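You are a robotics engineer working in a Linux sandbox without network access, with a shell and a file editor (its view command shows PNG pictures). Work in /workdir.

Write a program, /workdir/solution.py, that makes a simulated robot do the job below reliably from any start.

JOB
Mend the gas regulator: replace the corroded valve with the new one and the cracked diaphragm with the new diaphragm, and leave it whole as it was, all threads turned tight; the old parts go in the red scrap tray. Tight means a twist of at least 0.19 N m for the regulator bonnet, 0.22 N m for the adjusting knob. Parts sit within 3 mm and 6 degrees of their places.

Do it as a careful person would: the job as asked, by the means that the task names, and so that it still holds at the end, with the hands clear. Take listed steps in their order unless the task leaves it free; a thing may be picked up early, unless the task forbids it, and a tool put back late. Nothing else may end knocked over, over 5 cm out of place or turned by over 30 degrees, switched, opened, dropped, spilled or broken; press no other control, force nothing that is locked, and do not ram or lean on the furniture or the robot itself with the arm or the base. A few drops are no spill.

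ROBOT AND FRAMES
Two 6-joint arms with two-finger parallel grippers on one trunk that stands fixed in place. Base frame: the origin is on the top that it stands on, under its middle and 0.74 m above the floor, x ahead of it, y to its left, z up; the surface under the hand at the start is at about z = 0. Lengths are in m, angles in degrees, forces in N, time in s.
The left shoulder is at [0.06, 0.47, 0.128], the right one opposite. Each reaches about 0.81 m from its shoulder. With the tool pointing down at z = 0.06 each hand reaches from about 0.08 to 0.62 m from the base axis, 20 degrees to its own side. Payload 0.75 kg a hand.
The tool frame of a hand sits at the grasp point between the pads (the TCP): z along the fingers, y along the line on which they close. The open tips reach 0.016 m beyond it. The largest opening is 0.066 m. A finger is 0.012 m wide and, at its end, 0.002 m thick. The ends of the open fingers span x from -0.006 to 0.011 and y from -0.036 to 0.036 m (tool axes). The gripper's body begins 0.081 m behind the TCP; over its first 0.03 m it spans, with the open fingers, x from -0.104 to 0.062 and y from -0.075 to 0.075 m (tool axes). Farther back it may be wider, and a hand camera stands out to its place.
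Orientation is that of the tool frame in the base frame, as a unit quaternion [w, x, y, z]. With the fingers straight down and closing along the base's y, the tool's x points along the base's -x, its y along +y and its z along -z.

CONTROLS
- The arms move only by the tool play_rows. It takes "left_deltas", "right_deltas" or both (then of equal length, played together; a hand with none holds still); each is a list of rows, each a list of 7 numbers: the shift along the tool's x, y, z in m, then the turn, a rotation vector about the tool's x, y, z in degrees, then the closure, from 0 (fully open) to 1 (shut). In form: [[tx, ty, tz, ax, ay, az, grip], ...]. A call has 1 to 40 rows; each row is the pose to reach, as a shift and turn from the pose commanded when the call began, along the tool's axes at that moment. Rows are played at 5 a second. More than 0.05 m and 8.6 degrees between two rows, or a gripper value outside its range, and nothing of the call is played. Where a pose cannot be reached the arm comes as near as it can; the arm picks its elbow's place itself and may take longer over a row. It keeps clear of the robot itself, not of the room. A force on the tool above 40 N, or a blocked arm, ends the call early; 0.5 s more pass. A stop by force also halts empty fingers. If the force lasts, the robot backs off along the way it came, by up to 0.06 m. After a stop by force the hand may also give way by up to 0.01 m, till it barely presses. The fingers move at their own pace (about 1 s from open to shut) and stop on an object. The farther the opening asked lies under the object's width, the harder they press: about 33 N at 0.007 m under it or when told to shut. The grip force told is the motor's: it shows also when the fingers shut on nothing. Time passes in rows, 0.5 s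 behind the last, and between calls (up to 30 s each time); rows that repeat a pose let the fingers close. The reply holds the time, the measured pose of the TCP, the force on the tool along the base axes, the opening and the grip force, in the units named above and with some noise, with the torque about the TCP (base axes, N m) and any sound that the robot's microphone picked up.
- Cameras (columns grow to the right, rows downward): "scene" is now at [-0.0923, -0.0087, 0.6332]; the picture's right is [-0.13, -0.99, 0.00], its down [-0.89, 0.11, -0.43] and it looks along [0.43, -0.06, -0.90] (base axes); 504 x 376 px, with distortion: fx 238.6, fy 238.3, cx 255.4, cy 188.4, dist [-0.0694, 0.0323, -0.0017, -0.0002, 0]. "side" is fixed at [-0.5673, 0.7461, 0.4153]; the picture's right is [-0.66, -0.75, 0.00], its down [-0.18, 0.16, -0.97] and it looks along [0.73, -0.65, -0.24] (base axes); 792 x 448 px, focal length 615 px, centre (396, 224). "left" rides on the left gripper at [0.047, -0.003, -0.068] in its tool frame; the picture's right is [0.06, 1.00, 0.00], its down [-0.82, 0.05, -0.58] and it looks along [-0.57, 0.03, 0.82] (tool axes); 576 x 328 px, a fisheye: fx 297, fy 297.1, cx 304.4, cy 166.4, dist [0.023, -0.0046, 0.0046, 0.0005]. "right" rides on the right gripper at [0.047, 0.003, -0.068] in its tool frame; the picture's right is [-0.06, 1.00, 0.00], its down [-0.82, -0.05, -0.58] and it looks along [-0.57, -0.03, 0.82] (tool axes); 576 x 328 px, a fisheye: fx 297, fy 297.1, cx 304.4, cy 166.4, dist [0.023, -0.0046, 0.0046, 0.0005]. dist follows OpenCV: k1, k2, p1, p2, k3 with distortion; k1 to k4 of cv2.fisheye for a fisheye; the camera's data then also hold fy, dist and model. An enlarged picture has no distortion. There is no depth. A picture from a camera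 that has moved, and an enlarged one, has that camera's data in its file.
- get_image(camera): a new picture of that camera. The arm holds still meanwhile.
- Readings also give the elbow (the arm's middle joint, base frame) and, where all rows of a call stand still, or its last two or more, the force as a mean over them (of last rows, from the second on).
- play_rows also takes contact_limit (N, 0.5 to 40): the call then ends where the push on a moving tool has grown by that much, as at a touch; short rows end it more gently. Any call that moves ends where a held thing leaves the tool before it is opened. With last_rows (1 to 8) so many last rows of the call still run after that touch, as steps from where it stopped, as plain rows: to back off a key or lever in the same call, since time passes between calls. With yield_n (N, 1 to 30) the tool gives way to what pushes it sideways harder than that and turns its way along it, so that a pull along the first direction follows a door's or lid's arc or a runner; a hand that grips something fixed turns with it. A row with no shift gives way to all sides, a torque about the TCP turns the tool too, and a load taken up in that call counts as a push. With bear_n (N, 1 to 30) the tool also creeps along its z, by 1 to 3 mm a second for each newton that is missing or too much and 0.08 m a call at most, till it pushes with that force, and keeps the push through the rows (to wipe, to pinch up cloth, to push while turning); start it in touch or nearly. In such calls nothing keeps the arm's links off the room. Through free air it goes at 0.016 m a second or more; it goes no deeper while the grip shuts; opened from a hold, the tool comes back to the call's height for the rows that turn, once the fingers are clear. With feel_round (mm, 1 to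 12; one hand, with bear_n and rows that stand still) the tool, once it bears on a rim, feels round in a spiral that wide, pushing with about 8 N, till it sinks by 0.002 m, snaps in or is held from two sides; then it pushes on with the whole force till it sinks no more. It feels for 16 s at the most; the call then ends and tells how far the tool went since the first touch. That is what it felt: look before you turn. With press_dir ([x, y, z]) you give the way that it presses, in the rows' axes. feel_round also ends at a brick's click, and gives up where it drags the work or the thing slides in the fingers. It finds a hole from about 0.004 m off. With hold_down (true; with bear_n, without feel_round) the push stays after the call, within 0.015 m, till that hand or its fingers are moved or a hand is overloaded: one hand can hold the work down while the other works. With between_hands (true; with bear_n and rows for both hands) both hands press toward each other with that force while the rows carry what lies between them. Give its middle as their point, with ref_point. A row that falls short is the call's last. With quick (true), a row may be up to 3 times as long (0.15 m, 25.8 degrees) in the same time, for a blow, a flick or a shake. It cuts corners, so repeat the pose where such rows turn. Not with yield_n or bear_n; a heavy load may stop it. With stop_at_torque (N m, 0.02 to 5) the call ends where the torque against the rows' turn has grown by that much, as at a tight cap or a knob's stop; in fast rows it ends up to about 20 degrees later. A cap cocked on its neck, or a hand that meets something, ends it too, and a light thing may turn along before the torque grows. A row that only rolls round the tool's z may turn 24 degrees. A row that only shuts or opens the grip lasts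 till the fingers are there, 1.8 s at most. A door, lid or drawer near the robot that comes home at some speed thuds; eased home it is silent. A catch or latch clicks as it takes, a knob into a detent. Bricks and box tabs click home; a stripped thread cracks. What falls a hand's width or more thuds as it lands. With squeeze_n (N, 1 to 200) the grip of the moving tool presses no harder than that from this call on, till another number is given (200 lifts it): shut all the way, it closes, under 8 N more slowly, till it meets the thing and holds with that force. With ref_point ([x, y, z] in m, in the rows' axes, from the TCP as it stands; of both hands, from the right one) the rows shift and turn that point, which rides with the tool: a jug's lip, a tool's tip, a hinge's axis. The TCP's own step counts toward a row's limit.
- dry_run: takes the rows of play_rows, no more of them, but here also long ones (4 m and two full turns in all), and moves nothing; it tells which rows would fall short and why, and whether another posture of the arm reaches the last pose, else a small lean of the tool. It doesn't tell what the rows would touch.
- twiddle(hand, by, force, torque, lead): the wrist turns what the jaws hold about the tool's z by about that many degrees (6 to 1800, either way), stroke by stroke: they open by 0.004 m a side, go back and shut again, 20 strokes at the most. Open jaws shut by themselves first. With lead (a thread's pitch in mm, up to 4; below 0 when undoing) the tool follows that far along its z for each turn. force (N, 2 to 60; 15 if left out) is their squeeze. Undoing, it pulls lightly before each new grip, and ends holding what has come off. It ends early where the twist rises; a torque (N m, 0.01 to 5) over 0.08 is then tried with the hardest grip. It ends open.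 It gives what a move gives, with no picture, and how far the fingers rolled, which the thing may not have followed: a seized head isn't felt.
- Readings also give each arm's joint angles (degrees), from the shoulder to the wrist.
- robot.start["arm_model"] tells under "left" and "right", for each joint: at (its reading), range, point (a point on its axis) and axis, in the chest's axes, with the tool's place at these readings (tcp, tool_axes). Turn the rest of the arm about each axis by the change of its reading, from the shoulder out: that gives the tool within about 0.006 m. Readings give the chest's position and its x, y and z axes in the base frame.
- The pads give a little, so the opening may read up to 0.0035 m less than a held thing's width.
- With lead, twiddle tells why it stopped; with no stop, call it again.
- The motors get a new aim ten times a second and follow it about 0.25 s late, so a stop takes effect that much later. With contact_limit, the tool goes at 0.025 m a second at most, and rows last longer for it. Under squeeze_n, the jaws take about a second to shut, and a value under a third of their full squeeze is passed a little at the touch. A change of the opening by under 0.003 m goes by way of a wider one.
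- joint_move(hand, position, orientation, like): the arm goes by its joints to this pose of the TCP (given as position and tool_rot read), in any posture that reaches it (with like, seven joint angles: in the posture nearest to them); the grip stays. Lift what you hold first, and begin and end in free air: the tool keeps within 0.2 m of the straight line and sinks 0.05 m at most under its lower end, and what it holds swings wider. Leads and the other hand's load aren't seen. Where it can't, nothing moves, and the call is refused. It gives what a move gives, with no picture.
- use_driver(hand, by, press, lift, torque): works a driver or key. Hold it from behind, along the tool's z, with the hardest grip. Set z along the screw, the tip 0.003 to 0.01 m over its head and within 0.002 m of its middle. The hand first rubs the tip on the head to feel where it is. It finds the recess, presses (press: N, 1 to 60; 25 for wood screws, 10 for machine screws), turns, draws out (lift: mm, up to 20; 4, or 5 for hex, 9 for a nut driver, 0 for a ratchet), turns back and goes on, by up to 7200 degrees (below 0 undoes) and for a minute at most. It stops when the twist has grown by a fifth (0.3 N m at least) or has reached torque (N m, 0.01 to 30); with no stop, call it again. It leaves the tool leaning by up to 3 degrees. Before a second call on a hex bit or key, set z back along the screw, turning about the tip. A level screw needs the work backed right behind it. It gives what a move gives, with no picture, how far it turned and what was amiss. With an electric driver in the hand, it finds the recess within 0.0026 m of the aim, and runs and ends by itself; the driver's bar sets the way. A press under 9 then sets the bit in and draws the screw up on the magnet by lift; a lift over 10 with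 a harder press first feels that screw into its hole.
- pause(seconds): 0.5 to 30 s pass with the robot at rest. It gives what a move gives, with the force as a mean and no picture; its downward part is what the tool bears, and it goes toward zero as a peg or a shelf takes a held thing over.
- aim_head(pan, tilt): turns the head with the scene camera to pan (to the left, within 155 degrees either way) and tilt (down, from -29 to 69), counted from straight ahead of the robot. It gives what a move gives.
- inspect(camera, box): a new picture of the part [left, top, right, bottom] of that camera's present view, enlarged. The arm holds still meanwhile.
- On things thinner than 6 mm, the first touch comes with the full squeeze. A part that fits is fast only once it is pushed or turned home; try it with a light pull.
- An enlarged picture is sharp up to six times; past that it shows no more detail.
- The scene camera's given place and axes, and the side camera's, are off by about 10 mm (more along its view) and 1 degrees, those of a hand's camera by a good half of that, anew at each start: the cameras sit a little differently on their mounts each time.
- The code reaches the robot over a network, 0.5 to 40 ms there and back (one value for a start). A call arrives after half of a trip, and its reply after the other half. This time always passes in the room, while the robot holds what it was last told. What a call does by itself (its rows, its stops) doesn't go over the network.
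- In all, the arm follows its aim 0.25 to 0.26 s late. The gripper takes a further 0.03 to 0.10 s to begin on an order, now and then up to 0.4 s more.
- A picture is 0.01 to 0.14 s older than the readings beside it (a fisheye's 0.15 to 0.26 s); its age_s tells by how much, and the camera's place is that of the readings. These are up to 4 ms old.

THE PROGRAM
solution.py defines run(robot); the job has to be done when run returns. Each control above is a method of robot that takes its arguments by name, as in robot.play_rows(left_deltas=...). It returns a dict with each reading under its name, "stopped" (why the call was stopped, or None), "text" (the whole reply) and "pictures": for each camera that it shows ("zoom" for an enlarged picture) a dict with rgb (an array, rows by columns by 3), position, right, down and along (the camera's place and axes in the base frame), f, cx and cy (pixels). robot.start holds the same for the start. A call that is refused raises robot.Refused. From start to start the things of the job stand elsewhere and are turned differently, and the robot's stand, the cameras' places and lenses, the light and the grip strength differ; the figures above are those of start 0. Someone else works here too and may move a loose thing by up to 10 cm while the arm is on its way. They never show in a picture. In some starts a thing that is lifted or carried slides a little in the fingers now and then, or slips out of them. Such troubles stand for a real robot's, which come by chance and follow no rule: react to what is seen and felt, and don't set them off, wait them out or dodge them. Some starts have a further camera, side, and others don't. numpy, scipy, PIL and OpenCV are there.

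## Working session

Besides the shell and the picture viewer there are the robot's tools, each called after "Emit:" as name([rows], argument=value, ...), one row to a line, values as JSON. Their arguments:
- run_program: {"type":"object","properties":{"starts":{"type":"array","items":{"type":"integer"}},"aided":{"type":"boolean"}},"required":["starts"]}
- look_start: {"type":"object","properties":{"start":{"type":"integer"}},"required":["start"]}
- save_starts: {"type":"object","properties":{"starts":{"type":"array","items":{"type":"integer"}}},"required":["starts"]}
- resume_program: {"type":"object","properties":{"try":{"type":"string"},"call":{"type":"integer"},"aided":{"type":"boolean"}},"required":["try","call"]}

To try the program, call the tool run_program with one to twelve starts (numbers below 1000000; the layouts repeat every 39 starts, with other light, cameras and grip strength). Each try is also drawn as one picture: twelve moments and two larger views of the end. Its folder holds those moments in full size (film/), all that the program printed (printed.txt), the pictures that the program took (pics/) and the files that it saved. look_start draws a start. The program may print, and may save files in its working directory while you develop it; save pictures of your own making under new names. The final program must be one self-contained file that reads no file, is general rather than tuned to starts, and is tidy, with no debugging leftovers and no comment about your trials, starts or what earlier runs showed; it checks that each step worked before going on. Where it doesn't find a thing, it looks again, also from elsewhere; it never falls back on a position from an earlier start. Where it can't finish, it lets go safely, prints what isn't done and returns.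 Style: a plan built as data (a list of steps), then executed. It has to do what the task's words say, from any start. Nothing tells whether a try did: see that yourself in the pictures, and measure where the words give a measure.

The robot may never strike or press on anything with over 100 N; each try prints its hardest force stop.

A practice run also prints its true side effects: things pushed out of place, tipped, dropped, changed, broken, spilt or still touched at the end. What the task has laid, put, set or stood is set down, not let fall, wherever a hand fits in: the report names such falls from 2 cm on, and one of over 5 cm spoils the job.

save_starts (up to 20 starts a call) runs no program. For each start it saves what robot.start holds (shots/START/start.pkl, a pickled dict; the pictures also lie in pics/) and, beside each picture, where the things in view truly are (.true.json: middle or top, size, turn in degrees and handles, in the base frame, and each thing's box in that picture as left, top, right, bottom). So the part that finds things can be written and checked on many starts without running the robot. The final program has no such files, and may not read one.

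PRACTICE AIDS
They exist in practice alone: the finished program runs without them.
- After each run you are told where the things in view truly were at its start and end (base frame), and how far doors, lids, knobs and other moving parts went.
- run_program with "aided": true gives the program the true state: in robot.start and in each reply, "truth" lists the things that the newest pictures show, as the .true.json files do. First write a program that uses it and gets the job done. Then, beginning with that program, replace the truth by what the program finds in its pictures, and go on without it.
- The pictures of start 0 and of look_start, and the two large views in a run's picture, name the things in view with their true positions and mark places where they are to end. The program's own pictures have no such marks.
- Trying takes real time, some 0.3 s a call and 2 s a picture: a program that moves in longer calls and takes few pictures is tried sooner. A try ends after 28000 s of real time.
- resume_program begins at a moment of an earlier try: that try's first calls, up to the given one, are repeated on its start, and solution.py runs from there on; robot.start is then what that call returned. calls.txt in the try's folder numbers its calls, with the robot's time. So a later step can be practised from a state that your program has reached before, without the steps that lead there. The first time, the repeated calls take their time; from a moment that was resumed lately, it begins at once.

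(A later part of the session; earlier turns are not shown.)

```bash
cd /workdir && cat src/f_things.py src/g_bench.py src/h_eyes.py
```

```text
# ---------------------------------------------------------------- the things of the job (mm)

VALVE = Lathe([(0, 0), (6, 0), (7, 1), (7, 8.9), (7.3, 9.4), (7, 10), (7, 21), (6, 22), (3.95, 22), (0, 22)], (4,), 0.6)
DIAPHRAGM = Lathe([(0, 14), (8, 14), (8, 0), (23, 0), (23, 2.8), (11.2, 2.8), (11.2, 17.6), (9.85, 19), (0, 19)])
RING = Lathe([(17.4, 0), (22, 0), (23, 1), (23, 11), (22, 12), (17.4, 12)])
SPRING = Lathe([(14, 0), (16.1, 2.1), (16.1, 36), (14, 38), (12.1, 36), (12.1, 2.1)], (0, 3))
BUTTON = Lathe([(0, 0), (10, 0), (11, 1), (11, 6), (16, 6), (16, 13.45), (14.5, 15), (0, 15)])
BONNET = Lathe([(0, 58), (18, 58), (18, 25), (26.5, 22), (26.5, 0), (30, 0), (30, 25.1), (22.2, 31.2), (22, 63.2), (16.6, 69.3),
                (9, 69.3), (9, 74.7), (17.4, 77.5), (17.4, 88.5), (15.6, 90.5), (0, 90.5)], (1, 2, 3), 1.5)
HOUSING = Lathe([(0, 14), (20, 14), (20, 32.4), (34, 32.4), (34, 56), (32, 58), (26.2, 58), (26.2, 70), (25.2, 72), (24.1, 72),
                 (23.6, 66), (8, 66), (8, 58), (0, 58)], (1, 2, 12), 1.5)
GAUGE = Lathe([(0, 35), (25, 35), (25, 55.3), (21.6, 55), (0, 55)], (1,), 3)
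BODY = Group([HOUSING, (GAUGE, Pose([0.0427, 0.0545, 0])), (GAUGE, Pose([-0.0427, 0.0545, 0])),
              Box((-95, -65, 0), (95, 75, 14), 5), Box((-93, -14, 32), (-30, 14, 60)), Box((30, -10, 36), (61, 10, 56)),
              Box((-35, 24, 38), (35, 42, 52))])
BOARD = Box((-100, -130, 0), (100, 130, 9), 5)
TRAY = Group([Box((-75, -60, 0), (75, 60, 0.5), 4), Box((-71.5, -56.5, 0), (71.5, 56.5, 4), 8),
              *(Box((x, -60, 0), (x + 3, 60, 27), 4) for x in (-75, 72)),
              *(Box((-75, y, 0), (75, y + 3, 27), 4) for y in (-60, 57))])
LEAFLET_SLOPE = Pose([0, 0, 0], turn([63, 0, 0]))
LEAFLET = Group([(Box((-210, 0, -80), (210, 297, 0), 8), LEAFLET_SLOPE)])
ROBOT_STAND = Group([Box((-50, -50, 0), (50, 50, 55)), Box((-40, -40, 0), (40, 40, 110)),
                     (Box((-20, -20, 0), (20, 20, 600)), Pose([0, 0, 0.1], turn([0, -14, 0]))),
                     *(Box((-150, y - 110, 0), (170, y + 110, 40)) for y in (470, -470)),
                     *(Box((-10, y - 70, 0), (130, y + 70, 160)) for y in (470, -470))])


@dataclass(eq=False)
class Fixture:
    """A large thing, first spotted as a rectangle of one colour: its half sides, and its pose on the thing."""
    name: str
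    shape: object
    colour: str
    half_sides: tuple
    face: Pose
    pose: Pose = None


@dataclass(eq=False)
class Part:
    """A part of the regulator. Its pose is that of its foot; it has none while it is held or lost."""
    name: str
    shape: Lathe
    seat: float             # height of its foot in the regulator
    grip: tuple             # height on it and width at which it is pinched while it stands
    fallen_grip: tuple      # the same while it does not
    rests: tuple            # the tilts at which it can lie, but for standing
    paint: list             # colours, the main one first, each with circles (radius, height) that show it
    thread: float = 0.0     # how much higher it sits before it is screwed down
    sharpness: float = 1.0  # how well its edges show
    pose: Pose = None
    last_seen: np.ndarray = None

    def lose(self, pose):
        self.pose, self.last_seen = None, pose.out(self.shape.middle)

    @property
    def centre(self):
        return self.pose.out(self.shape.middle)

    def floor(self, pose):
        """The height of its lowest point at a pose."""
        return pose.out(self.shape.rims)[:, 2].min()

    @property
    def pinch(self):
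        """Where the fingertips meet it, how wide it is there, and how much deeper they go."""
        height, width = np.array(self.grip if self.pose.tilt < 30 else self.fallen_grip) * MM
        return self.pose.out(height * UP), width, width / 10 * math.sin(math.radians(self.pose.tilt)) ** 2


def fixtures():
    return [Fixture("regulator", BODY, "plate", (95, 70), Pose([0, 0.005, 0.014])),
            Fixture("tray", TRAY, "tray", (75, 60), Pose([0, 0, 0.018])),
            Fixture("board", BOARD, "board", (100, 130), Pose([0, 0, 0.009])),
            Fixture("leaflet", LEAFLET, "paper", (210, 148), LEAFLET_SLOPE.carry(Pose([0, 0.148, 0])))]


def parts():
    valve, stem = (VALVE, 58, (13, 14), (12, 14), (90, 180)), [(7, 4), (7, 13), (7, 18), (5, 22), (5, 0)]
    diaphragm, disc = (DIAPHRAGM, 66, (9, 22.4), (1.4, 46), (129, 180)), [(16, 2.8), (20, 2.8), (14, 0), (19, 0)]
    return [Part("corroded valve", *valve, [("green", stem)]),
            Part("new valve", *valve, [("brass", stem), ("black", [(2, 22)]), ("brass", [(2, 0)])]),
            Part("cracked diaphragm", *diaphragm, [("grey", disc)]),
            Part("new diaphragm", *diaphragm, [("orange", disc)]),
            Part("ring", RING, 69, (5.5, 46), (6, 46), (90,), [("white", [(19.7, 12), (19.7, 0), (23, 6)])]),
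            Part("spring", SPRING, 69, (25, 32), (19, 32), (90,), [("blue", [(14, 0), (16.1, 10), (16.1, 19), (16.1, 28), (14, 38)])]),
            Part("button", BUTTON, 101, (8.5, 32), (9.5, 32), (52, 90, 180), [("steel", [(5, 15), (11, 15), (4, 0), (8, 0), (16, 10)])]),
            Part("bonnet", BONNET, 59, (50, 43.4), (45, 43.4), (98, 180), [("red", [(30, 12), (26, 28.2), (22.1, 45), (28, 0)])],
                 thread=4.5, sharpness=0.7)]


# ---------------------------------------------------------------- what is known of the bench

class Bench:
    def __init__(self):
        self.regulator, self.tray, self.board, self.leaflet = self.fixtures = fixtures()
        self.parts = {part.name: part for part in parts()}

    def solids(self, without=None, near=None):
        """Shapes and poses of the things whose places are known."""
        things = [thing for thing in (*self.fixtures, *self.parts.values()) if thing.pose and thing is not without]
        return [(thing.shape, thing.pose) for thing in things if near is None or norm((thing.pose.origin - near)[:2]) < 0.17]

    def gap(self, points, without=None):
        """Distance to the nearest thing but the table."""
        solids = self.solids(without) + [(ROBOT_STAND, Pose([0, 0, 0]))]
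        return np.min([shape.distance(pose.into(points)) for shape, pose in solids], 0)

    def distance(self, points, without=None):
        return np.minimum(self.gap(points, without), points[..., 2])

    def first_hit(self, picture, pixel, without):
        """Where the sight through a pixel meets the table or a known thing."""
        ray, eye = picture.rays(pixel), picture.camera.origin
        path = eye + ray * ((np.arange(min(0.16, eye[2] - 0.03), -0.002, -0.001) - eye[2]) / min(ray[2], -0.05))[:, None]
        return path[np.argmax(self.distance(path, without) <= 0.5 * MM)]

    def top_under(self, part, place, share=1.0):
        """Height of the highest thing at a place, within a share of a part's width."""
        column = place + circles([(r, z) for r in np.linspace(0, share * part.shape.radius + 2 * MM, 8)
                                  for z in np.arange(0, 0.15, 0.001) - place[2]], 6)
        return column[self.distance(column, part) <= 0.5 * MM, 2].max()

    def seat(self, part):
        return self.regulator.pose.carry(Pose(part.seat * MM * UP))

    def seated(self, part, pose, slack=1.0):
        miss = self.seat(part).into(pose.origin)
        rise = miss[2] - np.clip(miss[2], 0, part.thread * MM)
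        return norm(miss[:2]) < 2 * MM * slack and -4 * MM < rise < 1.8 * MM * slack and pose.tilt < 4 * slack

    def in_cup(self, point):
        return norm(self.regulator.pose.into(point)[:2]) < 0.024

    def move(self, fixture, pose):
        """Takes a newly measured pose of a fixture, and with it of the parts on it."""
        for part in self.parts.values():
            if fixture.pose and part.pose and np.all(np.abs(fixture.pose.into(part.centre)[:2]) < np.array(fixture.half_sides) * MM):
                part.pose = pose.carry(fixture.pose.relate(part.pose))
        fixture.pose = pose

    def lies(self, part, goal):
        """Whether a part is in its seat, in the tray, or aside on the table."""
        if goal == "seat":
            return self.seated(part, part.pose)
        if goal == "tray":
            return bool(np.all(np.abs(self.tray.pose.into(part.pose.out(part.shape.rims))) < [0.074, 0.059, 0.04]))
        return part.floor(part.pose) < 0.018

    def places(self, part, goal):
        """Where a part's foot may be set, each place with a cost."""
        if goal == "seat":
            return [(0.0, self.seat(part).origin + part.thread * MM * UP)]
        if goal == "tray":
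            x, y = np.array([0.064, 0.045]) - max(part.shape.radius, 0.02)
            spots = self.tray.pose.out(lattice(np.linspace(-x, x, 9), np.linspace(-y, y, 3), [4 * MM]))
            gaps, least = np.full(len(spots), 1.0), 3 * MM
        else:
            spots = lattice(np.arange(0.08, 0.44, 0.015), np.arange(-0.35, 0.36, 0.015), [0.0])
            gaps, least = self.gap(spots + 4 * MM * UP, part) - part.shape.radius, 0.015
        for other in self.parts.values():
            if other.pose and other is not part:
                apart = np.linalg.norm((spots - other.centre)[:, :2], axis=1) - other.shape.radius - part.shape.radius
                gaps = np.minimum(gaps, apart - other.shape.height / 4)
        costs = 3 * np.maximum(1 - gaps / 0.035, 0) + 6 * np.linalg.norm(spots - self.regulator.pose.origin, axis=1)
        return [(cost, spot) for cost, spot, gap in zip(costs, spots, gaps) if gap > least]


# ---------------------------------------------------------------- finding things in pictures

FISHEYE_F, FISHEYE_CENTRE, FISHEYE_SIZE = 297, np.array([304.4, 166.4]), (576, 328)
WIDE_BOX = (90, 0, 520, 328)
GLIMPSED, RECOGNISED, CLEAR = 0.18, 0.36, 0.5       # scores of fits
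TILES = lattice([0.13, 0.38], [-0.27, 0.0, 0.27], [0.0])


class Eyes:
    """The cameras. None stands for the scene camera, an arm for the camera on its hand."""

    def __init__(self, robot):
        self.robot, self.lens = robot, robot.start["pictures"]["scene"]
        self.scene = Pose(self.lens["position"], np.c_[self.lens["right"], self.lens["down"], self.lens["along"]])
        self.tables = {}

    def take(self, arm, box):
        reply = self.robot.inspect(camera=arm.hand if arm else "scene", box=[int(side) for side in box])
        screens = [(Fingers(arm.width), arm.tool)] if arm else []
        return Picture(reply["pictures"]["zoom"], arm.camera if arm else self.scene, screens, self.tables.get(arm, 0.0))

    def glance(self, arm, point, size):
        """An enlarged picture that spans about a size round a point."""
        sight = (arm.camera if arm else self.scene).into(point)
        if arm:
            middle = FISHEYE_CENTRE + FISHEYE_F * math.atan2(norm(sight[:2]), sight[2]) * unit(sight[:2])
            half, whole = np.full(2, FISHEYE_F * math.atan(size / 2 / norm(sight))), FISHEYE_SIZE
        else:
            middle = sight[:2] / sight[2] * self.lens["f"] + [self.lens["cx"], self.lens["cy"]]
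            half, whole = np.array([0.5, 0.39]) * size * self.lens["f"] / sight[2], self.lens["rgb"].shape[1::-1]
        middle = np.clip(middle, 0, whole)
        return self.take(arm, np.r_[np.maximum(middle - half, 0), np.minimum(middle + half, whole)])

    def tiles(self):
        return [self.glance(None, point, 0.38) for point in TILES]

    def learn_table(self, arm, pictures):
        table = lattice(np.arange(0.05, 0.45, 0.01), np.arange(-0.4, 0.4, 0.01), [0.0])
        tints = np.vstack([picture.sample(picture.tints, table, np.nan) for picture in pictures])
        wood = tints[(tints[:, 0] > 0.08) & (tints[:, 0] < 0.5) & (tints[:, 2] > 4)]
        self.tables[arm] = np.median(wood, 0)


def spot_fixture(fixture, picture):
    """The best few poses at which a fixture's rectangle has much of its colour just inside and little just outside."""
    likeness = cv2.GaussianBlur(picture.likeness(fixture.colour), (0, 0), 1.5)
    along = np.linspace(-0.9, 0.9, 7)
    border = np.vstack([lattice([-1, 1], along, [0]), lattice(along, [-1, 1], [0])])
    inner, outer = (fixture.face.out(border * (np.r_[fixture.half_sides, 0] + grown) * MM) for grown in (-10, 10))
    places = lattice(np.arange(0.05, 0.62, 0.01), np.arange(-0.48, 0.45, 0.01), [0.0])
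    yaws, scores = np.arange(-180, 0, 6), []
    for yaw in yaws:
        inside, outside = (picture.sample(likeness, places[:, None] + rim @ turn([0, 0, yaw]).T, np.nan) for rim in (inner, outer))
        scores.append(np.nansum(inside - outside, 1) / (4 + np.isfinite(inside - outside).sum(1)))
    scores = np.array(scores)
    for _ in range(5):
        k, n = np.unravel_index(scores.argmax(), scores.shape)
        yield Pose(places[n], turn([0, 0, yaws[k]]))
        scores[np.ix_(np.abs(wrap(yaws - yaws[k], 180)) < 25, np.linalg.norm(places - places[n], axis=1) < 0.06)] = -1


def fit_fixture(fixture, picture, near, radius, yaws=(0,), others=()):
    foot, facing = at(near.origin, 0), heading(near.axes[:, 0])
    guesses = [Guess(Pose(foot, turn([0, 0, facing + yaw])), foot + 0.03 * UP, (9, 9, 0.7, 0.1, 0.1, 3)) for yaw in yaws]
    fits = search(fixture.shape, guesses, picture, radius, others)
    return fits[0] if fits else Fit(near)


def spot_part(part, picture, bench):
    """Places where a patch of a part's colour and size stands out, each with how clearly it does."""
    likeness = picture.likeness(part.paint[0][0])
    scale = picture.scale(picture.on_plane(picture.size / 2, 0.01 * UP))
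    blur = 0.7 * part.shape.radius * scale
    patches = cv2.GaussianBlur(likeness, (0, 0), blur) - cv2.GaussianBlur(likeness, (0, 0), 2.5 * blur)
    peaks = np.argwhere((patches == ndimage.maximum_filter(patches, int(4 * blur))) & (patches > 0.04))
    found = []
    for v, u in sorted(peaks, key=lambda peak: -patches[tuple(peak)])[:12]:
        hit = bench.first_hit(picture, np.array([u, v]), part)
        drawn = LEAFLET.distance(bench.leaflet.pose.into(hit)) < 1 * MM
        if TABLE[0][0] - 0.05 < hit[0] < bench.leaflet.pose.origin[0] + 0.1 and abs(hit[1]) < TABLE[1][1] and not drawn:
            spot = picture.on_plane(np.array([u, v]), hit + min(part.shape.radius, part.shape.height / 2) * UP)
            found.append((patches[v, u] * (1 if hit[2] < 0.012 else 0.3), spot, hit[2]))
    return found


def painted(part, pose, picture, others):
    """The share of a part's visible surface that has its colour, for the colour that fits worst."""
    shares = []
    for colour, rims in part.paint:
        points = circles(np.array(rims) * MM, 12)
        facing = part.shape.distance(points + 1.5 * MM * unit(pose.into(picture.camera.origin) - points)) > 0.4 * MM
        points = pose.out(points[facing])
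        points = points[picture.shows(points, (part.shape, pose), others)]
        if len(points) >= 5:
            shares.append(np.mean(picture.sample(picture.likeness(colour), points) > 0.08))
    return min(shares, default=0.5)


def recognise(part, picture, poses, radius, others, trust, tool=None):
    """The best fit of a part, lying or in a tool's fingers, near any of some poses. Trust weighs what the edges show."""
    doubt, frame = ((4, 1.5, 4, 4, 12, 4), tool.axes) if tool else ((5, 5, 2, 8, 8, 8), None)

    def weighed(fits):
        return max((Fit(fit.pose, fit.score * trust(fit.pose) / part.sharpness) for fit in fits), default=Fit(None))

    def best(poses, radius, level):
        guesses = [Guess(pose, pose.out(part.shape.middle), doubt, frame) for pose in poses]
        return weighed(search(part.shape, guesses, picture, radius, others, level, keep=min(4 + len(poses) // 2, 14)))

    unmoved = Guess(poses[0], poses[0].out(part.shape.middle), (0.5, 0.5, 0.5, 1, 1, 1))
    found = max(best(poses, radius, not tool), weighed([refine(part.shape, unmoved, picture, others, (3, 3, 2.5, 2.5))]))
    for _ in range(2):
        if not GLIMPSED < found.score < CLEAR:
            break
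        centre = found.pose.out(part.shape.middle)
        sight = unit(centre - picture.camera.origin)
        nearby = [found.pose.turned(turn(picture.camera.axes @ tilt), centre).shifted(depth * MM * sight)
                  for tilt in ([0, 0, 0], [7, 0, 0], [-7, 0, 0], [0, 7, 0], [0, -7, 0]) for depth in (-5, 0, 5)]
        found, before = max(found, best(nearby, 0.004, False)), found
        if found.score < before.score + 0.02:
            break
    return found


def recognise_lying(part, picture, poses, radius, bench):
    """A fit counts less where the part's colours are missing, or where it would float or sink into something."""
    others = bench.solids(part, poses[0].origin)

    def trust(pose):
        gap = abs(bench.distance(pose.out(part.shape.rims), part).min())
        return min(2 * painted(part, pose, picture, others), 1) / (1 + (max(gap - 2 * MM, 0) / (1.5 * MM)) ** 2)

    return recognise(part, picture, poses, radius, others, trust)


def recognise_held(part, picture, expected, tool, bench):
    """A fit counts a little less where the part would have slid in the fingers."""
    ends = np.outer([0, part.shape.height], UP)

    def trust(pose):
        return 1 - 0.2 * np.clip(np.abs(pose.out(ends) - expected.out(ends)).max() / (2 * MM) - 0.5, 0, 1)

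    fit = Fit(None)
    for swings, slides in (([0], [0]), (range(-45, 46, 9), [-4, 0, 4, 8]), ([-12, 0, 12], range(12, 37, 4))):
        poses = [expected.turned(turn(degrees * tool.axes[:, 1]), tool.out(PAD)).shifted(slide * MM * tool.axis)
                 for degrees in sorted(swings, key=abs) for slide in sorted(slides, key=abs)]
        fit = max(fit, recognise(part, picture, poses, 0.008, bench.solids(part, tool.origin), trust, tool))
        if fit.score > RECOGNISED:
            break
    return fit


def resting_poses(part, centre, floor):
    """The ways in which a part may lie, or lean on something, round a point."""
    turns = [(0, 0)] + [(yaw, 14) for yaw in range(0, 360, 45)]
    for tilt in part.rests:
        turns += [(0, 180)] if tilt == 180 else [(yaw, tilt) for yaw in range(0, 360, 15)]
    poses = []
    for yaw, tilt in turns:
        axes = turn([0, 0, yaw]) @ turn([0, tilt, 0])
        poses.append(Pose(at(centre - axes @ part.shape.middle, floor - (part.shape.rims @ axes[2]).min()), axes))
    return poses
```

```bash
cd /workdir && cat src/i_planner.py src/k_plan.py
```

```text
# ---------------------------------------------------------------- choosing grips and ways

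FINGER_PLAY = 0.012
HAND_BODY = np.vstack([lattice(*(np.linspace(a, b, 2 + (b - a) // 25) for a, b in zip(*block))) * MM for block in
                       (((-35, -75, -105), (35, 75, -73)), ((35, -20, -92), (62, 20, -70)), ((-117, -25, -139), (-35, 25, -92)))])
FINGER_HEIGHTS = np.array([0, 5, 11, 18, 26, 36, 48, 62]) * MM
DETOUR_COST = 7.0
CLEAR_OF_BONNET = 0.175     # height of fingertips that have lifted the bonnet off, or stand well over it


@dataclass
class Load:
    """A part in a hand: its pose in the tool's frame and the opening at which it is held."""
    arm: Arm
    part: Part
    pose: Pose
    width: float

    @property
    def seen(self):
        return self.arm.tool.carry(self.pose)

    @property
    def slant(self):
        return angle(self.pose.axis, -UP)

    def setting(self, place, yaw, tilt):
        """The pose of the tool that sets the part on a place, with a tilt left to it."""
        righting = turn_of(swing(pointing(0) @ self.pose.axis, UP))
        axes = turn([0, 0, yaw]) @ turn(righting * max(1 - tilt / max(self.slant, 1e-6), 0)) @ pointing(0)
        held = Pose([0, 0, 0], axes).carry(self.pose)
        return Pose(place - at(held.out(self.part.shape.middle), held.out(self.part.shape.rims)[:, 2].min()), axes)


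class Planner:
    def __init__(self, bench, arms):
        self.bench, self.arms = bench, arms
        self.shunned = []

    def nearest(self, point):
        return min(self.arms, key=lambda arm: norm(arm.shoulder - point))

    def room(self, arm, joints, width, load=None):
        """For each posture, how much farther than they must the arm and its load keep from everything."""
        fingers = Fingers(width)
        tips = np.array([fingers.corner(face, flank, up, side) for up in FINGER_HEIGHTS for side in (1, -1)
                         for face in (fingers.FRONT, fingers.BACK) for flank in (fingers.INSIDE, fingers.OUTSIDE)])
        carried = load.pose.out(load.part.shape.rims) if load else np.zeros((0, 3))
        hull = np.vstack([tips, HAND_BODY, carried, np.outer([-0.13, -0.165], UP)])
        needs = np.r_[1.2 * MM + 0.08 * (TIP - tips[:, 2]), [0.008] * len(HAND_BODY), [0.0] * len(carried), [0.05] * 8]
        points = np.array([np.vstack([arm.tool_at(q).out(hull), np.linspace(*arm.links(q)[3][2:4], 6)]) for q in joints])
        return (self.bench.distance(points) - needs).min(1)

    def route(self, arm, goal, load):
        """The lowest clear way to a posture: up, across and down."""
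        def way(corners, step):
            return [q for first, last in zip(corners, corners[1:]) if first is not last for q in arm.arc(first, last, step)]

        start = arm.q
        for height in np.arange(min(arm.tool.origin[2], arm.tool_at(goal).origin[2]), 0.4, 0.015):
            corners = [start, arm.raised(start, height), arm.raised(goal, height), goal]
            joints = [start] + way(corners, 0.012)
            room = self.room(arm, joints, arm.width, load)
            gone = np.r_[0, np.cumsum(np.linalg.norm(np.diff([arm.tool_at(q).origin for q in joints], axis=0), axis=1))]
            if np.all(room > np.minimum(0.012, np.minimum(room[0] + 0.1 * gone, room[-1] + 0.1 * (gone[-1] - gone))) - 2 * MM):
                return way(corners, 0.02 if load else 0.03)
        self.shunned.append(arm.tool_at(goal))
        raise Mishap(f"the {arm.hand} arm has no clear way")

    def best(self, arm, choices, width):
        """The cheapest of choices (cost, pose of the tool, height that it must be able to rise, ...) that is clear."""
        found = []
        for choice in choices:
            cost, pose, rise = choice[:3]
            low, high = arm.solve(pose), arm.solve(pose.shifted(rise * UP))
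            if low is not None and high is not None and np.abs(high - low).max() < 1:
                cost += (arm.strain(low) + arm.strain(high)) / 2 + 0.15 * abs(high[5] - arm.q[5])
                cost += sum(2.0 for bad in self.shunned
                            if norm(bad.origin - pose.origin) < 0.1 and norm(turn_of(bad.axes @ pose.axes.T)) < 40)
                found.append((cost, low, high, choice))
        best = math.inf, None
        for cost, low, high, choice in sorted(found, key=lambda item: item[0]):
            if cost > best[0]:
                break
            room = self.room(arm, [low], width)[0]
            if room > 0 and choice[2] > 0:
                room = self.room(arm, np.linspace(low, high, 2 + int(choice[2] / 0.018)), width).min()
            if room > 0:
                best = min(best, (cost + 1.5 * max(1 - room / 0.01, 0), choice), key=lambda item: item[0])
        return best

    def viewpoint(self, spot, distance):
        """An arm and a pose of its tool from which its camera has a clear sight of a spot."""
        def choices(arm):
            for yaw in range(0, 360, 30):
                for lean in (-20, 0, 20):
                    axes = pointing(yaw, lean)
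                    tool = Pose(spot - axes @ arm.mount.out(distance * UP), axes)
                    sight = np.linspace(spot, tool.out(arm.mount.origin), 20)[3:]
                    yield abs(lean) / 20 + 5 * (self.bench.gap(sight).min() < 0.008), tool, 0.0

        (cost, choice), arm = min(((self.best(arm, choices(arm), OPENING), arm) for arm in self.arms), key=lambda item: item[0][0])
        if choice is None:
            raise Mishap(f"no camera gets near {np.round(spot, 2)}")
        return arm, choice[1]

    def grasp(self, part, goal):
        """An arm, the pose in which it pinches a part so as to bring it on best, the height of a look before, and the width."""
        upright = swing(UP, part.pose.axis) if part.pose.tilt > 5 else np.eye(3)
        top = part.pose.out(part.shape.rims)[:, 2].max()
        over = self.bench.top_under(part, part.centre) - part.floor(part.pose)

        def choices(arm, groups, point, width, depth):
            for group in groups:
                onward = None
                for axes in group:
                    if axes[2, 2] < -0.57 and abs(axes[2, 1]) < 0.52:
                        pose = Pose(point - axes @ (PAD - depth * UP), axes)
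                        load = Load(arm, part, pose.relate(Pose(part.pose.origin, upright)), width)
                        if onward is None and goal == "table":
                            onward = float(arm is not self.nearest(point))
                        elif onward is None:
                            onward = min(self.set_down(load, goal)[0], DETOUR_COST + 2)
                        yield load.slant / 10 + 4 * abs(axes[2, 1]) + onward, pose, max(top - point[2], over) + 0.012

        for groups, point, width, depth in pinches(part, upright):
            (_, choice), arm = min(((self.best(arm, choices(arm, groups, point, width, depth), width + FINGER_PLAY), arm)
                                    for arm in self.arms), key=lambda item: item[0][0])
            if choice:
                return arm, choice[1], choice[2], width
        raise Mishap(f"no hand can get at the {part.name}")

    def set_down(self, load, goal, then="seat"):
        """The cost of setting a load down, and the tool's pose, the height of a look before, the place, yaw and tilt."""
        arm, part = load.arm, load.part
        if goal == "seat" and load.slant > 32:
            return math.inf, None
        places = self.bench.places(part, goal)
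        if goal == "table":
            taker = self.nearest((self.bench.tray if then == "tray" else self.bench.regulator).pose.origin)
            places = [(cost + stretch(taker, place) + stretch(arm, place), place) for cost, place in places]
        places = sorted(places, key=lambda item: item[0])
        places = places[:4] + places[4:120:10] if goal != "seat" else places
        rises = [max(self.bench.top_under(part, place) + 0.008 - place[2], 0 if goal == "seat" else 0.032) for _, place in places]
        tipping = math.degrees(math.atan2(part.shape.foot, part.shape.height / 2))
        tilts = [0] if goal == "seat" else [*np.arange(0, tipping - 7, 7), 90, 105, 120, 180]
        for tilt in tilts:
            choices = []
            for (cost, place), rise in zip(places, rises):
                for yaw in range(0, 360, 15 if goal == "seat" else 30):
                    pose = load.setting(place, yaw, tilt)
                    if pose.axis[2] < -0.6:
                        askew = angle(at(pose.carry(load.pose).axis, 0), at(arm.shoulder - place, 0)) / 45 if tilt >= 90 else 0
                        choices.append((cost + askew, pose, rise, place, yaw, tilt))
            cost, choice = self.best(arm, choices, load.width + FINGER_PLAY)
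            if choice:
                return cost, choice[1:]
        return math.inf, None

    def stroke(self, height, width):
        """An arm, a pose of its tool round the regulator's axis, and the longest clear clockwise turn from there."""
        point = self.bench.regulator.pose.out(height * UP)
        arm, strokes = self.nearest(point), []
        for lean in (0, 10, -10, 20, -20, 30, -30):
            run = []
            for yaw in heading(point - arm.shoulder) + np.arange(165, -166, -5):
                pose = Pose(point - pointing(yaw, lean) @ (TIP * UP), pointing(yaw, lean))
                low, high = arm.solve(pose), arm.solve(pose.shifted((CLEAR_OF_BONNET - height) * UP))
                if (low is None or high is None or max(arm.strain(low), arm.strain(high)) > 2.3
                        or abs(low[5]) > math.radians(163) or self.room(arm, [low], width)[0] < 0):
                    run = []
                    continue
                run.append(pose)
                strokes.append((len(run) * (1 - abs(lean) / 60), run[0], 5.0 * (len(run) - 1)))
        _, pose, span = max(strokes, key=lambda stroke: stroke[0], default=(0, None, 0))
        if span < 25:
            raise Failed("no hand can turn the bonnet")
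        return arm, pose, span


def pinches(part, upright):
    """Ways to pinch a part, across it or else end to end: the tool's axes in groups that hold it alike, point, width, depth."""
    yaws = heading(part.pose.axis) + np.arange(0, 360, 15)
    slants = range(-30, 31, 10) if part.pose.tilt < 30 else range(-175, 180, 5)
    yield [[upright @ pointing(yaw, slant) for yaw in yaws] for slant in slants], *part.pinch
    if abs(part.pose.tilt - 90) < 12 and part.shape.height + FINGER_PLAY < OPENING:
        endwise = [pointing(yaw, lean) for yaw in yaws[6::12] for lean in range(-45, 46, 15)]
        yield [endwise], part.centre + (part.shape.foot - 3 * MM) * UP, part.shape.height, 0.0


def spun(tool, degrees):
    """A pose of a tool turned round the upright line through its fingertips."""
    return tool.turned(turn([0, 0, degrees]), tool.out(TIP * UP))


def stretch(arm, place):
    """How awkward a place on the table is for an arm."""
    distance = norm((place - arm.shoulder)[:2])
    return max(distance - 0.52, 0.29 - distance, 0) / 0.03


# ---------------------------------------------------------------- the plan

PLAN = [
    ("find the cameras' places and the things", Mechanic.get_bearings),
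    ("find the new valve", Mechanic.locate, "new valve"),
    ("find the new diaphragm", Mechanic.locate, "new diaphragm"),
    ("unscrew the bonnet", Mechanic.unscrew),
    ("lay the bonnet aside", Mechanic.bring, "bonnet", "table"),
    ("lay the button aside", Mechanic.bring, "button", "table"),
    ("lay the spring aside", Mechanic.bring, "spring", "table"),
    ("lay the ring aside", Mechanic.bring, "ring", "table"),
    ("scrap the cracked diaphragm", Mechanic.bring, "cracked diaphragm", "tray"),
    ("scrap the corroded valve", Mechanic.bring, "corroded valve", "tray"),
    ("fit the new valve", Mechanic.bring, "new valve", "seat"),
    ("fit the new diaphragm", Mechanic.bring, "new diaphragm", "seat"),
    ("put the ring back", Mechanic.bring, "ring", "seat"),
    ("put the spring back", Mechanic.bring, "spring", "seat"),
    ("put the button back", Mechanic.bring, "button", "seat"),
    ("put the bonnet back", Mechanic.bring, "bonnet", "seat"),
    ("tighten the bonnet", Mechanic.tighten, "bonnet", 0.45),
    ("tighten the knob", Mechanic.tighten, "knob", 0.42),
    ("see that the cracked diaphragm is in the tray", Mechanic.confirm, "cracked diaphragm", "tray"),
    ("see that the corroded valve is in the tray", Mechanic.confirm, "corroded valve", "tray"),
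    ("take the hands away", Mechanic.clear_hands),
]


def run(robot):
    mechanic = Mechanic(robot)
    for done, (_, step, *arguments) in enumerate(PLAN):
        try:
            step(mechanic, *arguments)
        except (Failed, Mishap) as reason:
            print(f"Stopped: {reason}. Not done: {', '.join(title for title, *_ in PLAN[done:])}.")
            with suppress(Failed):
                mechanic.clear_hands()
            return
```

```bash
cd /workdir && cat src/j_work.py
```

```text
# ---------------------------------------------------------------- the work

# Poses of the right tool as x, y, z, yaw and lean; the left one mirrors them.
HOME = (0.33, -0.42, 0.25, 10, 0)
SURVEY = [(0.22, -0.22, 0.24, 60, 0), (0.30, -0.28, 0.22, 150, -15), (0.30, -0.10, 0.22, 170, 10), (0.24, -0.02, 0.22, 95, 25),
          (0.30, -0.12, 0.22, 100, -20), (0.32, -0.25, 0.20, 125, 25), (0.20, -0.08, 0.22, 20, 15), (0.22, -0.16, 0.22, -30, -15),
          (0.25, -0.20, 0.22, -70, 15), (0.24, -0.06, 0.22, 60, -5)]
PITCH, THREAD_TURNS = 1.5 * MM, 3.3
BARREL, KNOB = (0.109, 0.0434), (0.138, 0.036)


def posture(arm, x, y, z, yaw, lean):
    return arm.solve(Pose([x, y * arm.side, z], pointing(yaw * arm.side, lean)))


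class Mechanic:
    def __init__(self, robot):
        self.arms = right, left = Arm(robot, "right"), Arm(robot, "left")
        right.other, left.other = left, right
        self.eyes, self.bench = Eyes(robot), Bench()
        self.planner = Planner(self.bench, self.arms)
        self.bonnet = self.bench.parts["bonnet"]
        self.load, self.busy = None, None

    # ------------------------------------------------------------ getting about

    def travel(self, arm, goal, width=None):
        """Brings an arm to a posture, the other one having gone home."""
        if goal is None:
            raise Mishap(f"the {arm.hand} arm does not reach that far")
        if self.busy is arm.other:
            self.go_home()
        self.busy = arm
        if width is not None and abs(arm.width - width) > 2 * MM:
            arm.open_to(width)
        arm.follow(self.planner.route(arm, goal, self.load))

    def go_home(self):
        if self.busy:
            self.travel(self.busy, posture(self.busy, *HOME))
            self.busy = None

    # ------------------------------------------------------------ looking

    def calibrate(self):
        """Lets all cameras look at the table from many sides, and so finds where they and the hands truly are."""
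        for arm in self.arms:
            arm.open_to(OPENING)
            arm.follow(arm.arc(arm.q, posture(arm, *HOME)))
        views = [(picture, None, None) for picture in self.eyes.tiles()]
        self.eyes.learn_table(None, [view[0] for view in views])
        fingertips = []
        for arm in self.arms:
            pictures = []
            for place in SURVEY:
                arm.follow(arm.arc(arm.q, posture(arm, *place)))
                pictures.append(self.eyes.take(arm, WIDE_BOX))
                views.append((pictures[-1], arm, arm.q))
            arm.follow(arm.arc(arm.q, posture(arm, *HOME)))
            self.eyes.learn_table(arm, pictures)
            fingertips.append((arm, find_fingertips(pictures, arm)))
        correction, marks = calibrate(self.arms, views, [pair for pair in fingertips if pair[1] is not None])
        self.eyes.scene = self.eyes.scene.carry(correction)
        if np.median(marks) < 40:
            raise Failed("the cameras do not agree on the table")

    def survey(self):
        """Finds the large things with the scene camera."""
        self.go_home()
        whole = self.eyes.glance(None, np.array([0.3, 0.0, 0.0]), 1.0)
        for fixture in self.bench.fixtures:
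            yaws, fit = (-4, 0, 4, 176, 180, 184) if fixture is self.bench.regulator else (-4, 0, 4), Fit(None)
            for near in spot_fixture(fixture, whole):
                picture = self.eyes.glance(None, near.origin, 3.2 * MM * max(fixture.half_sides))
                fit = max(fit, fit_fixture(fixture, picture, near, 0.025, yaws))
                if fit.score > RECOGNISED:
                    break
            if fit.score > 0.8 * RECOGNISED:
                self.bench.move(fixture, fit.pose)
            elif fixture.pose is None:
                raise Mishap(f"the {fixture.name} is not in sight")

    def look(self, arm, point, size):
        """A picture from a hand. Near the regulator it measures that anew."""
        regulator = self.bench.regulator
        near = norm((point - regulator.pose.origin)[:2]) < 0.03
        if near:
            rim = regulator.pose.out(0.06 * UP)
            point, size = (point + rim) / 2, max(size, 0.11) + norm(point - rim) / 2
        picture = self.eyes.glance(arm, point, size)
        if near:
            held = [(self.load.part.shape, self.load.seen)] if self.load else []
            fit = fit_fixture(regulator, picture, regulator.pose, 0.006, others=self.bench.solids(regulator, point) + held)
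            if fit.score < 0.22:
                raise Moved("the regulator is not where it was")
            if fit.score > RECOGNISED:
                self.bench.move(regulator, fit.pose)
        return picture

    def look_at(self, arm, part):
        """Measures a part that is expected before a hand. If it is not there, it counts as lost."""
        picture = self.look(arm, part.centre, 0.07 + 0.8 * part.shape.height)
        fit = recognise_lying(part, picture, [part.pose], 0.012, self.bench)
        if fit.score < CLEAR:
            fit = max(fit, recognise_lying(part, picture, resting_poses(part, part.centre, part.floor(part.pose)), 0.025, self.bench))
        if fit.score < RECOGNISED:
            part.lose(part.pose)
            raise Mishap(f"the {part.name} is not where it was")
        part.pose = fit.pose

    def look_at_load(self):
        """Measures how the part sits in the fingers."""
        load, part, tool = self.load, self.load.part, self.load.arm.tool
        picture = self.look(load.arm, load.seen.out(part.shape.middle), 0.07 + 0.8 * part.shape.height)
        fit = recognise_held(part, picture, load.seen, tool, self.bench)
        if fit.score < 0.7 * RECOGNISED:
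            raise Mishap(f"the {part.name} is not clearly seen in the hand")
        load.pose = tool.relate(fit.pose)

    def overviews(self):
        """Sets of pictures in which to seek a part, ever more thorough, and how many places in each deserve a close look."""
        for budget in (1, 4):
            if self.busy:
                yield [self.eyes.take(self.busy, WIDE_BOX)], 1
            self.survey()
            yield self.eyes.tiles(), budget
        for arm in self.arms:
            pictures = []
            for place in SURVEY:
                self.travel(arm, posture(arm, *place), OPENING)
                pictures.append(self.eyes.take(arm, WIDE_BOX))
            yield pictures, 5

    def find(self, part):
        """Looks where a part was last, or would have fallen; then at the best patches of its colour."""
        if part.last_seen is not None:
            floor = self.bench.top_under(part, part.last_seen, 0.2)
            if self.examine(part, at(part.last_seen, floor + part.shape.height / 2), floor):
                return
        for pictures, budget in self.overviews():
            spots = sorted((spot for picture in pictures for spot in spot_part(part, picture, self.bench)), key=lambda s: -s[0])
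            examined = []
            for clearness, spot, floor in spots:
                if len(examined) == budget or clearness < (0.15 if len(pictures) == 1 else 0):
                    break
                if all(norm(spot - other) > 0.025 for other in examined):
                    examined.append(spot)
                    if self.examine(part, spot, floor):
                        return
        raise Failed(f"the {part.name} is nowhere to be seen")

    def examine(self, part, spot, floor):
        """Looks for a part at a spot, and once more from another side if it is only glimpsed."""
        for _ in range(2):
            try:
                arm, pose = self.planner.viewpoint(spot, 0.15 + part.shape.height)
                self.travel(arm, arm.solve(pose), OPENING)
            except Mishap:
                return False
            picture = self.look(arm, spot, 0.09 + 0.8 * part.shape.height)
            seat = [self.bench.seat(part).shifted(part.thread * MM * UP)] if self.bench.in_cup(spot) else []
            fit = recognise_lying(part, picture, seat + resting_poses(part, spot, floor), 0.03, self.bench)
            if fit.score < GLIMPSED:
                return False
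            spot, floor = fit.pose.out(part.shape.middle), part.floor(fit.pose)
            if fit.score > (1.15 * RECOGNISED if floor < 0.02 or self.bench.in_cup(spot) else CLEAR):
                part.pose = fit.pose
                return True
            self.planner.shunned.append(arm.tool)
        return False

    # ------------------------------------------------------------ handling parts

    def pick(self, part, goal):
        arm, pose, rise, width = self.planner.grasp(part, goal)
        planned, point = part.pose, part.pinch[0]
        self.travel(arm, arm.solve(pose.shifted(rise * UP)), width + FINGER_PLAY)
        self.look_at(arm, part)
        if norm(part.pinch[0] - point) > 0.006 or angle(part.pose.axis, planned.axis) > 8:
            return
        pose = pose.shifted(part.pinch[0] - point)
        if not arm.creep(pose, 1.2 * MM, 8 * MM):
            raise Mishap(f"something is in the way to the {part.name}")
        arm.open_to(0)
        if not -0.006 < arm.width - width < 0.004:
            raise Mishap(f"the fingers have missed the {part.name}")
        if not self.lift(arm, part, rise):
            raise Mishap(f"the {part.name} does not come free")

    def lift(self, arm, part, rise):
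        """Lifts the part in the fingers straight up, and tells whether it came. If not, it is lowered again."""
        low, lying = arm.tool, part.pose
        self.load, part.pose = Load(arm, part, low.relate(lying), arm.width), None
        if not arm.creep(low.shifted(rise * UP), 1.2 * MM, 6 * MM):
            arm.creep(low, 1 * MM)
            self.load, part.pose = None, lying
            return False
        self.look_at_load()
        return True

    def put(self, goal):
        """Sets the load down at its goal or, where this grip cannot, upright and handy on the table."""
        load, arm, part = self.load, self.load.arm, self.load.part
        cost, way = self.planner.set_down(load, goal)
        if goal != "table" and cost > DETOUR_COST:
            goal, (cost, way) = "table", self.planner.set_down(load, "table", goal)
        if way is None:
            raise Failed(f"there is no room to set the {part.name} down")
        pose, rise, place, yaw, tilt = way
        self.travel(arm, arm.solve(pose.shifted(rise * UP)))
        if goal == "tray":
            self.check_tray(arm)
        for _ in range(5):
            self.look_at_load()
            if goal == "seat":
                place = self.bench.places(part, goal)[0][1]
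            pose = load.setting(place, yaw, tilt)
            miss = arm.tool.origin - pose.origin
            if goal == "seat" and miss[2] > 0.035:
                arm.creep(pose.shifted(0.019 * UP), 1 * MM, 6 * MM)
            elif angle(pose.axis, arm.tool.axis) > 4:
                arm.move(pose.shifted(miss[2] * UP))
            else:
                break
        if goal == "seat":
            arm.creep(pose.shifted(-0.5 * MM * UP))
            self.look_at_load()
            if not self.bench.seated(part, load.seen, 1.5):
                arm.creep(arm.tool.shifted((rise - load.seen.origin[2] + place[2]) * UP), 1 * MM)
                raise Mishap(f"the {part.name} does not go into its seat")
        elif not arm.creep(pose.shifted(-0.5 * MM * UP), 2 * MM, 8 * MM) and arm.tool.origin[2] > pose.origin[2] + 0.005:
            raise Mishap(f"something lies where the {part.name} should go")
        self.release()
        self.look_at(arm, part)

    def check_tray(self, arm):
        tray = self.bench.tray
        picture = self.eyes.glance(arm, tray.pose.origin, 0.3)
        held = [(self.load.part.shape, self.load.seen)] if self.load else []
        fit = fit_fixture(tray, picture, tray.pose, 0.01, others=held)
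        if fit.score < 0.22 or norm(fit.pose.origin - tray.pose.origin) > 0.008:
            raise Moved("the tray is not where it was")

    def release(self):
        """Opens the fingers and lifts them clear of the part."""
        load, arm, part = self.load, self.load.arm, self.load.part
        part.pose, self.load = load.seen, None
        arm.open_to(load.width + FINGER_PLAY + 2 * MM)
        top = part.pose.out(part.shape.rims)[:, 2].max()
        arm.follow(arm.arc(arm.q, arm.raised(arm.q, arm.tool.origin[2] + top + 0.014 - arm.tool.out(PAD)[2]), 0.008))

    def recover(self, mishap):
        """After a mishap: sees whether the hand still has its load, and frees an empty one."""
        print(f"{mishap}; trying again")
        arm = self.busy
        if arm is None:
            return
        self.planner.shunned.append(arm.tool)
        if self.load:
            arm.open_to(0)
            self.load.width = arm.width
            if arm.width < 0.006:
                self.load.part.lose(self.load.seen)
                self.load = None
        if self.load is None:
            arm.open_to(max(arm.width + FINGER_PLAY, 0.03) if arm.closure > 0.9 else arm.width)
        if self.planner.room(arm, [arm.q], arm.width, self.load)[0] < 0.005:
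            arm.follow(arm.arc(arm.q, arm.raised(arm.q, arm.tool.origin[2] + 0.025), 0.006))
        if isinstance(mishap, Moved):
            self.survey()

    def persist(self, advance, tries, what):
        """Repeats a move toward a goal, whatever comes between, until it reports the goal reached."""
        mishap = None
        for _ in range(tries):
            try:
                if mishap:
                    mishap, last = None, mishap
                    self.recover(last)
                if advance():
                    self.planner.shunned.clear()
                    return
            except Mishap as trouble:
                mishap = trouble
        raise Failed(what)

    # ------------------------------------------------------------ the steps of the plan

    def get_bearings(self):
        self.calibrate()
        self.persist(lambda: self.survey() or True, 3, "the regulator, the tray, the board and the leaflet are not all in sight")
        for part in self.bench.parts.values():
            if not part.name.startswith("new"):
                part.pose = self.bench.seat(part)

    def locate(self, name):
        part = self.bench.parts[name]
        self.persist(lambda: self.find(part) or True, 3, f"the {name} is not found")

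    def bring(self, name, goal):
        part = self.bench.parts[name]

        def advance():
            if self.load:
                self.put(goal)
            elif part.pose is None:
                self.find(part)
                below = [other for other in self.bench.parts.values() if other.pose and self.bench.lies(other, "seat")]
                if goal == "seat" and below and not self.bench.in_cup(part.centre):
                    self.confirm(below[-1].name, "seat")
            elif not self.bench.lies(part, goal):
                self.pick(part, goal)
            return part.pose is not None and self.bench.lies(part, goal)

        self.persist(advance, 30, f"the {name} cannot be brought to the {goal}")

    def confirm(self, name, goal):
        """Looks whether a part still lies where it was brought, and brings it there again if not."""
        part = self.bench.parts[name]
        part.lose(part.pose)
        self.bring(name, goal)

    def rise(self):
        """How far the bonnet stands over its seat."""
        return self.bonnet.pose.origin[2] - self.bench.seat(self.bonnet).origin[2]

    def take_hold(self, grip, undoing):
        """Grips the bonnet or the knob where a stroke begins. Returns the arm, its tool's pose and the stroke's length."""
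        bonnet, (height, width) = self.bonnet, grip
        self.bring("bonnet", "seat")
        arm, pose, span = self.planner.stroke(height + self.rise(), width + FINGER_PLAY)
        pose = spun(pose, -span) if undoing else pose
        if arm is self.busy and norm(arm.tool.out(TIP * UP) - pose.out(TIP * UP)) < 0.006:
            arm.follow([arm.solve(spun(pose, a)) for a in self.way_back(arm, pose, span, undoing)])
        else:
            self.travel(arm, arm.solve(pose.shifted((CLEAR_OF_BONNET - pose.out(TIP * UP)[2]) * UP)), width + FINGER_PLAY)
            before = self.bench.regulator.pose.origin
            self.look_at(arm, bonnet)
            pose = pose.shifted(at(self.bench.regulator.pose.origin - before, 0))
        arm.creep(pose, 1 * MM, 8 * MM)
        arm.open_to(0)
        if abs(arm.width - width) > 0.006:
            raise Mishap("the fingers have missed the bonnet")
        return arm, arm.tool, span

    @staticmethod
    def way_back(arm, pose, span, undoing):
        angles = np.linspace(0, span if undoing else -span, 2 + int(span / 8))
        return angles[np.argmin([norm(turn_of(spun(pose, a).axes @ arm.tool.axes.T)) for a in angles])::-1]

    def unscrew(self):
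        """Turns the bonnet off its thread by its barrel and lifts it off; the knob stays in it."""
        bonnet, turned = self.bonnet, 0.0

        def advance():
            nonlocal turned
            if turned > 360 * THREAD_TURNS and (self.load or bonnet.pose is None):
                return True
            arm, pose, span = self.take_hold(BARREL, True)
            left = max(360 * THREAD_TURNS - turned, 0)
            angles = np.arange(0, min(span, left + 90), 7.5)
            arm.follow([arm.solve(spun(pose, a).shifted(min(a, left) / 360 * PITCH * UP)) for a in angles], free=False)
            turned += angles[-1]
            bonnet.pose = self.bench.seat(bonnet).shifted(min(turned / 360 * PITCH, bonnet.thread * MM) * UP)
            if turned > 360 * THREAD_TURNS and self.lift(arm, bonnet, CLEAR_OF_BONNET - arm.tool.out(TIP * UP)[2]):
                return True
            arm.open_to(BARREL[1] + FINGER_PLAY)
            return False

        self.persist(advance, 60, "the bonnet does not come off its thread")

    def tighten(self, name, torque):
        """Turns the bonnet or the knob in until it resists with a torque, and sees that the bonnet has come right down."""
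        bonnet, grip = self.bonnet, {"bonnet": BARREL, "knob": KNOB}[name]

        def advance():
            arm, pose, span = self.take_hold(grip, False)
            turned, rise = 0.0, self.rise()
            while turned < span and (turned == 0 or arm.torque[2] < torque):
                if arm.torque[2] > 0.22:
                    steps = [0.8]
                else:
                    steps = [7, 14, 21] if rise > 1 * MM and name == "bonnet" else [np.clip(turned / 3, 0.6, 5)]
                angles = np.minimum(turned + np.array(steps), span)
                arm.follow([arm.solve(spun(pose, -a).shifted(-(2 * MM + a / 360 * PITCH) * UP)) for a in angles], 0, free=False)
                turned, rise = angles[-1], rise - (angles[-1] - turned) / 360 * PITCH
            tight = arm.torque[2] >= torque
            bonnet.pose = self.bench.seat(bonnet).shifted(max(rise, 0) * UP)
            arm.open_to(grip[1] + FINGER_PLAY)
            if tight:
                arm.move(arm.tool.shifted((CLEAR_OF_BONNET - arm.tool.out(TIP * UP)[2]) * UP))
                self.look_at(arm, bonnet)
                if self.rise() > 1.6 * MM:
                    self.unscrew()
                    raise Mishap("the bonnet has jammed on its thread")
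            return tight

        self.persist(advance, 60, f"the {name} does not get tight")

    def clear_hands(self):
        """Sets down whatever is still held and takes the arms out of the way."""
        self.persist(lambda: self.put("table") if self.load else self.go_home() or True, 6, "the hands cannot be taken away")
```

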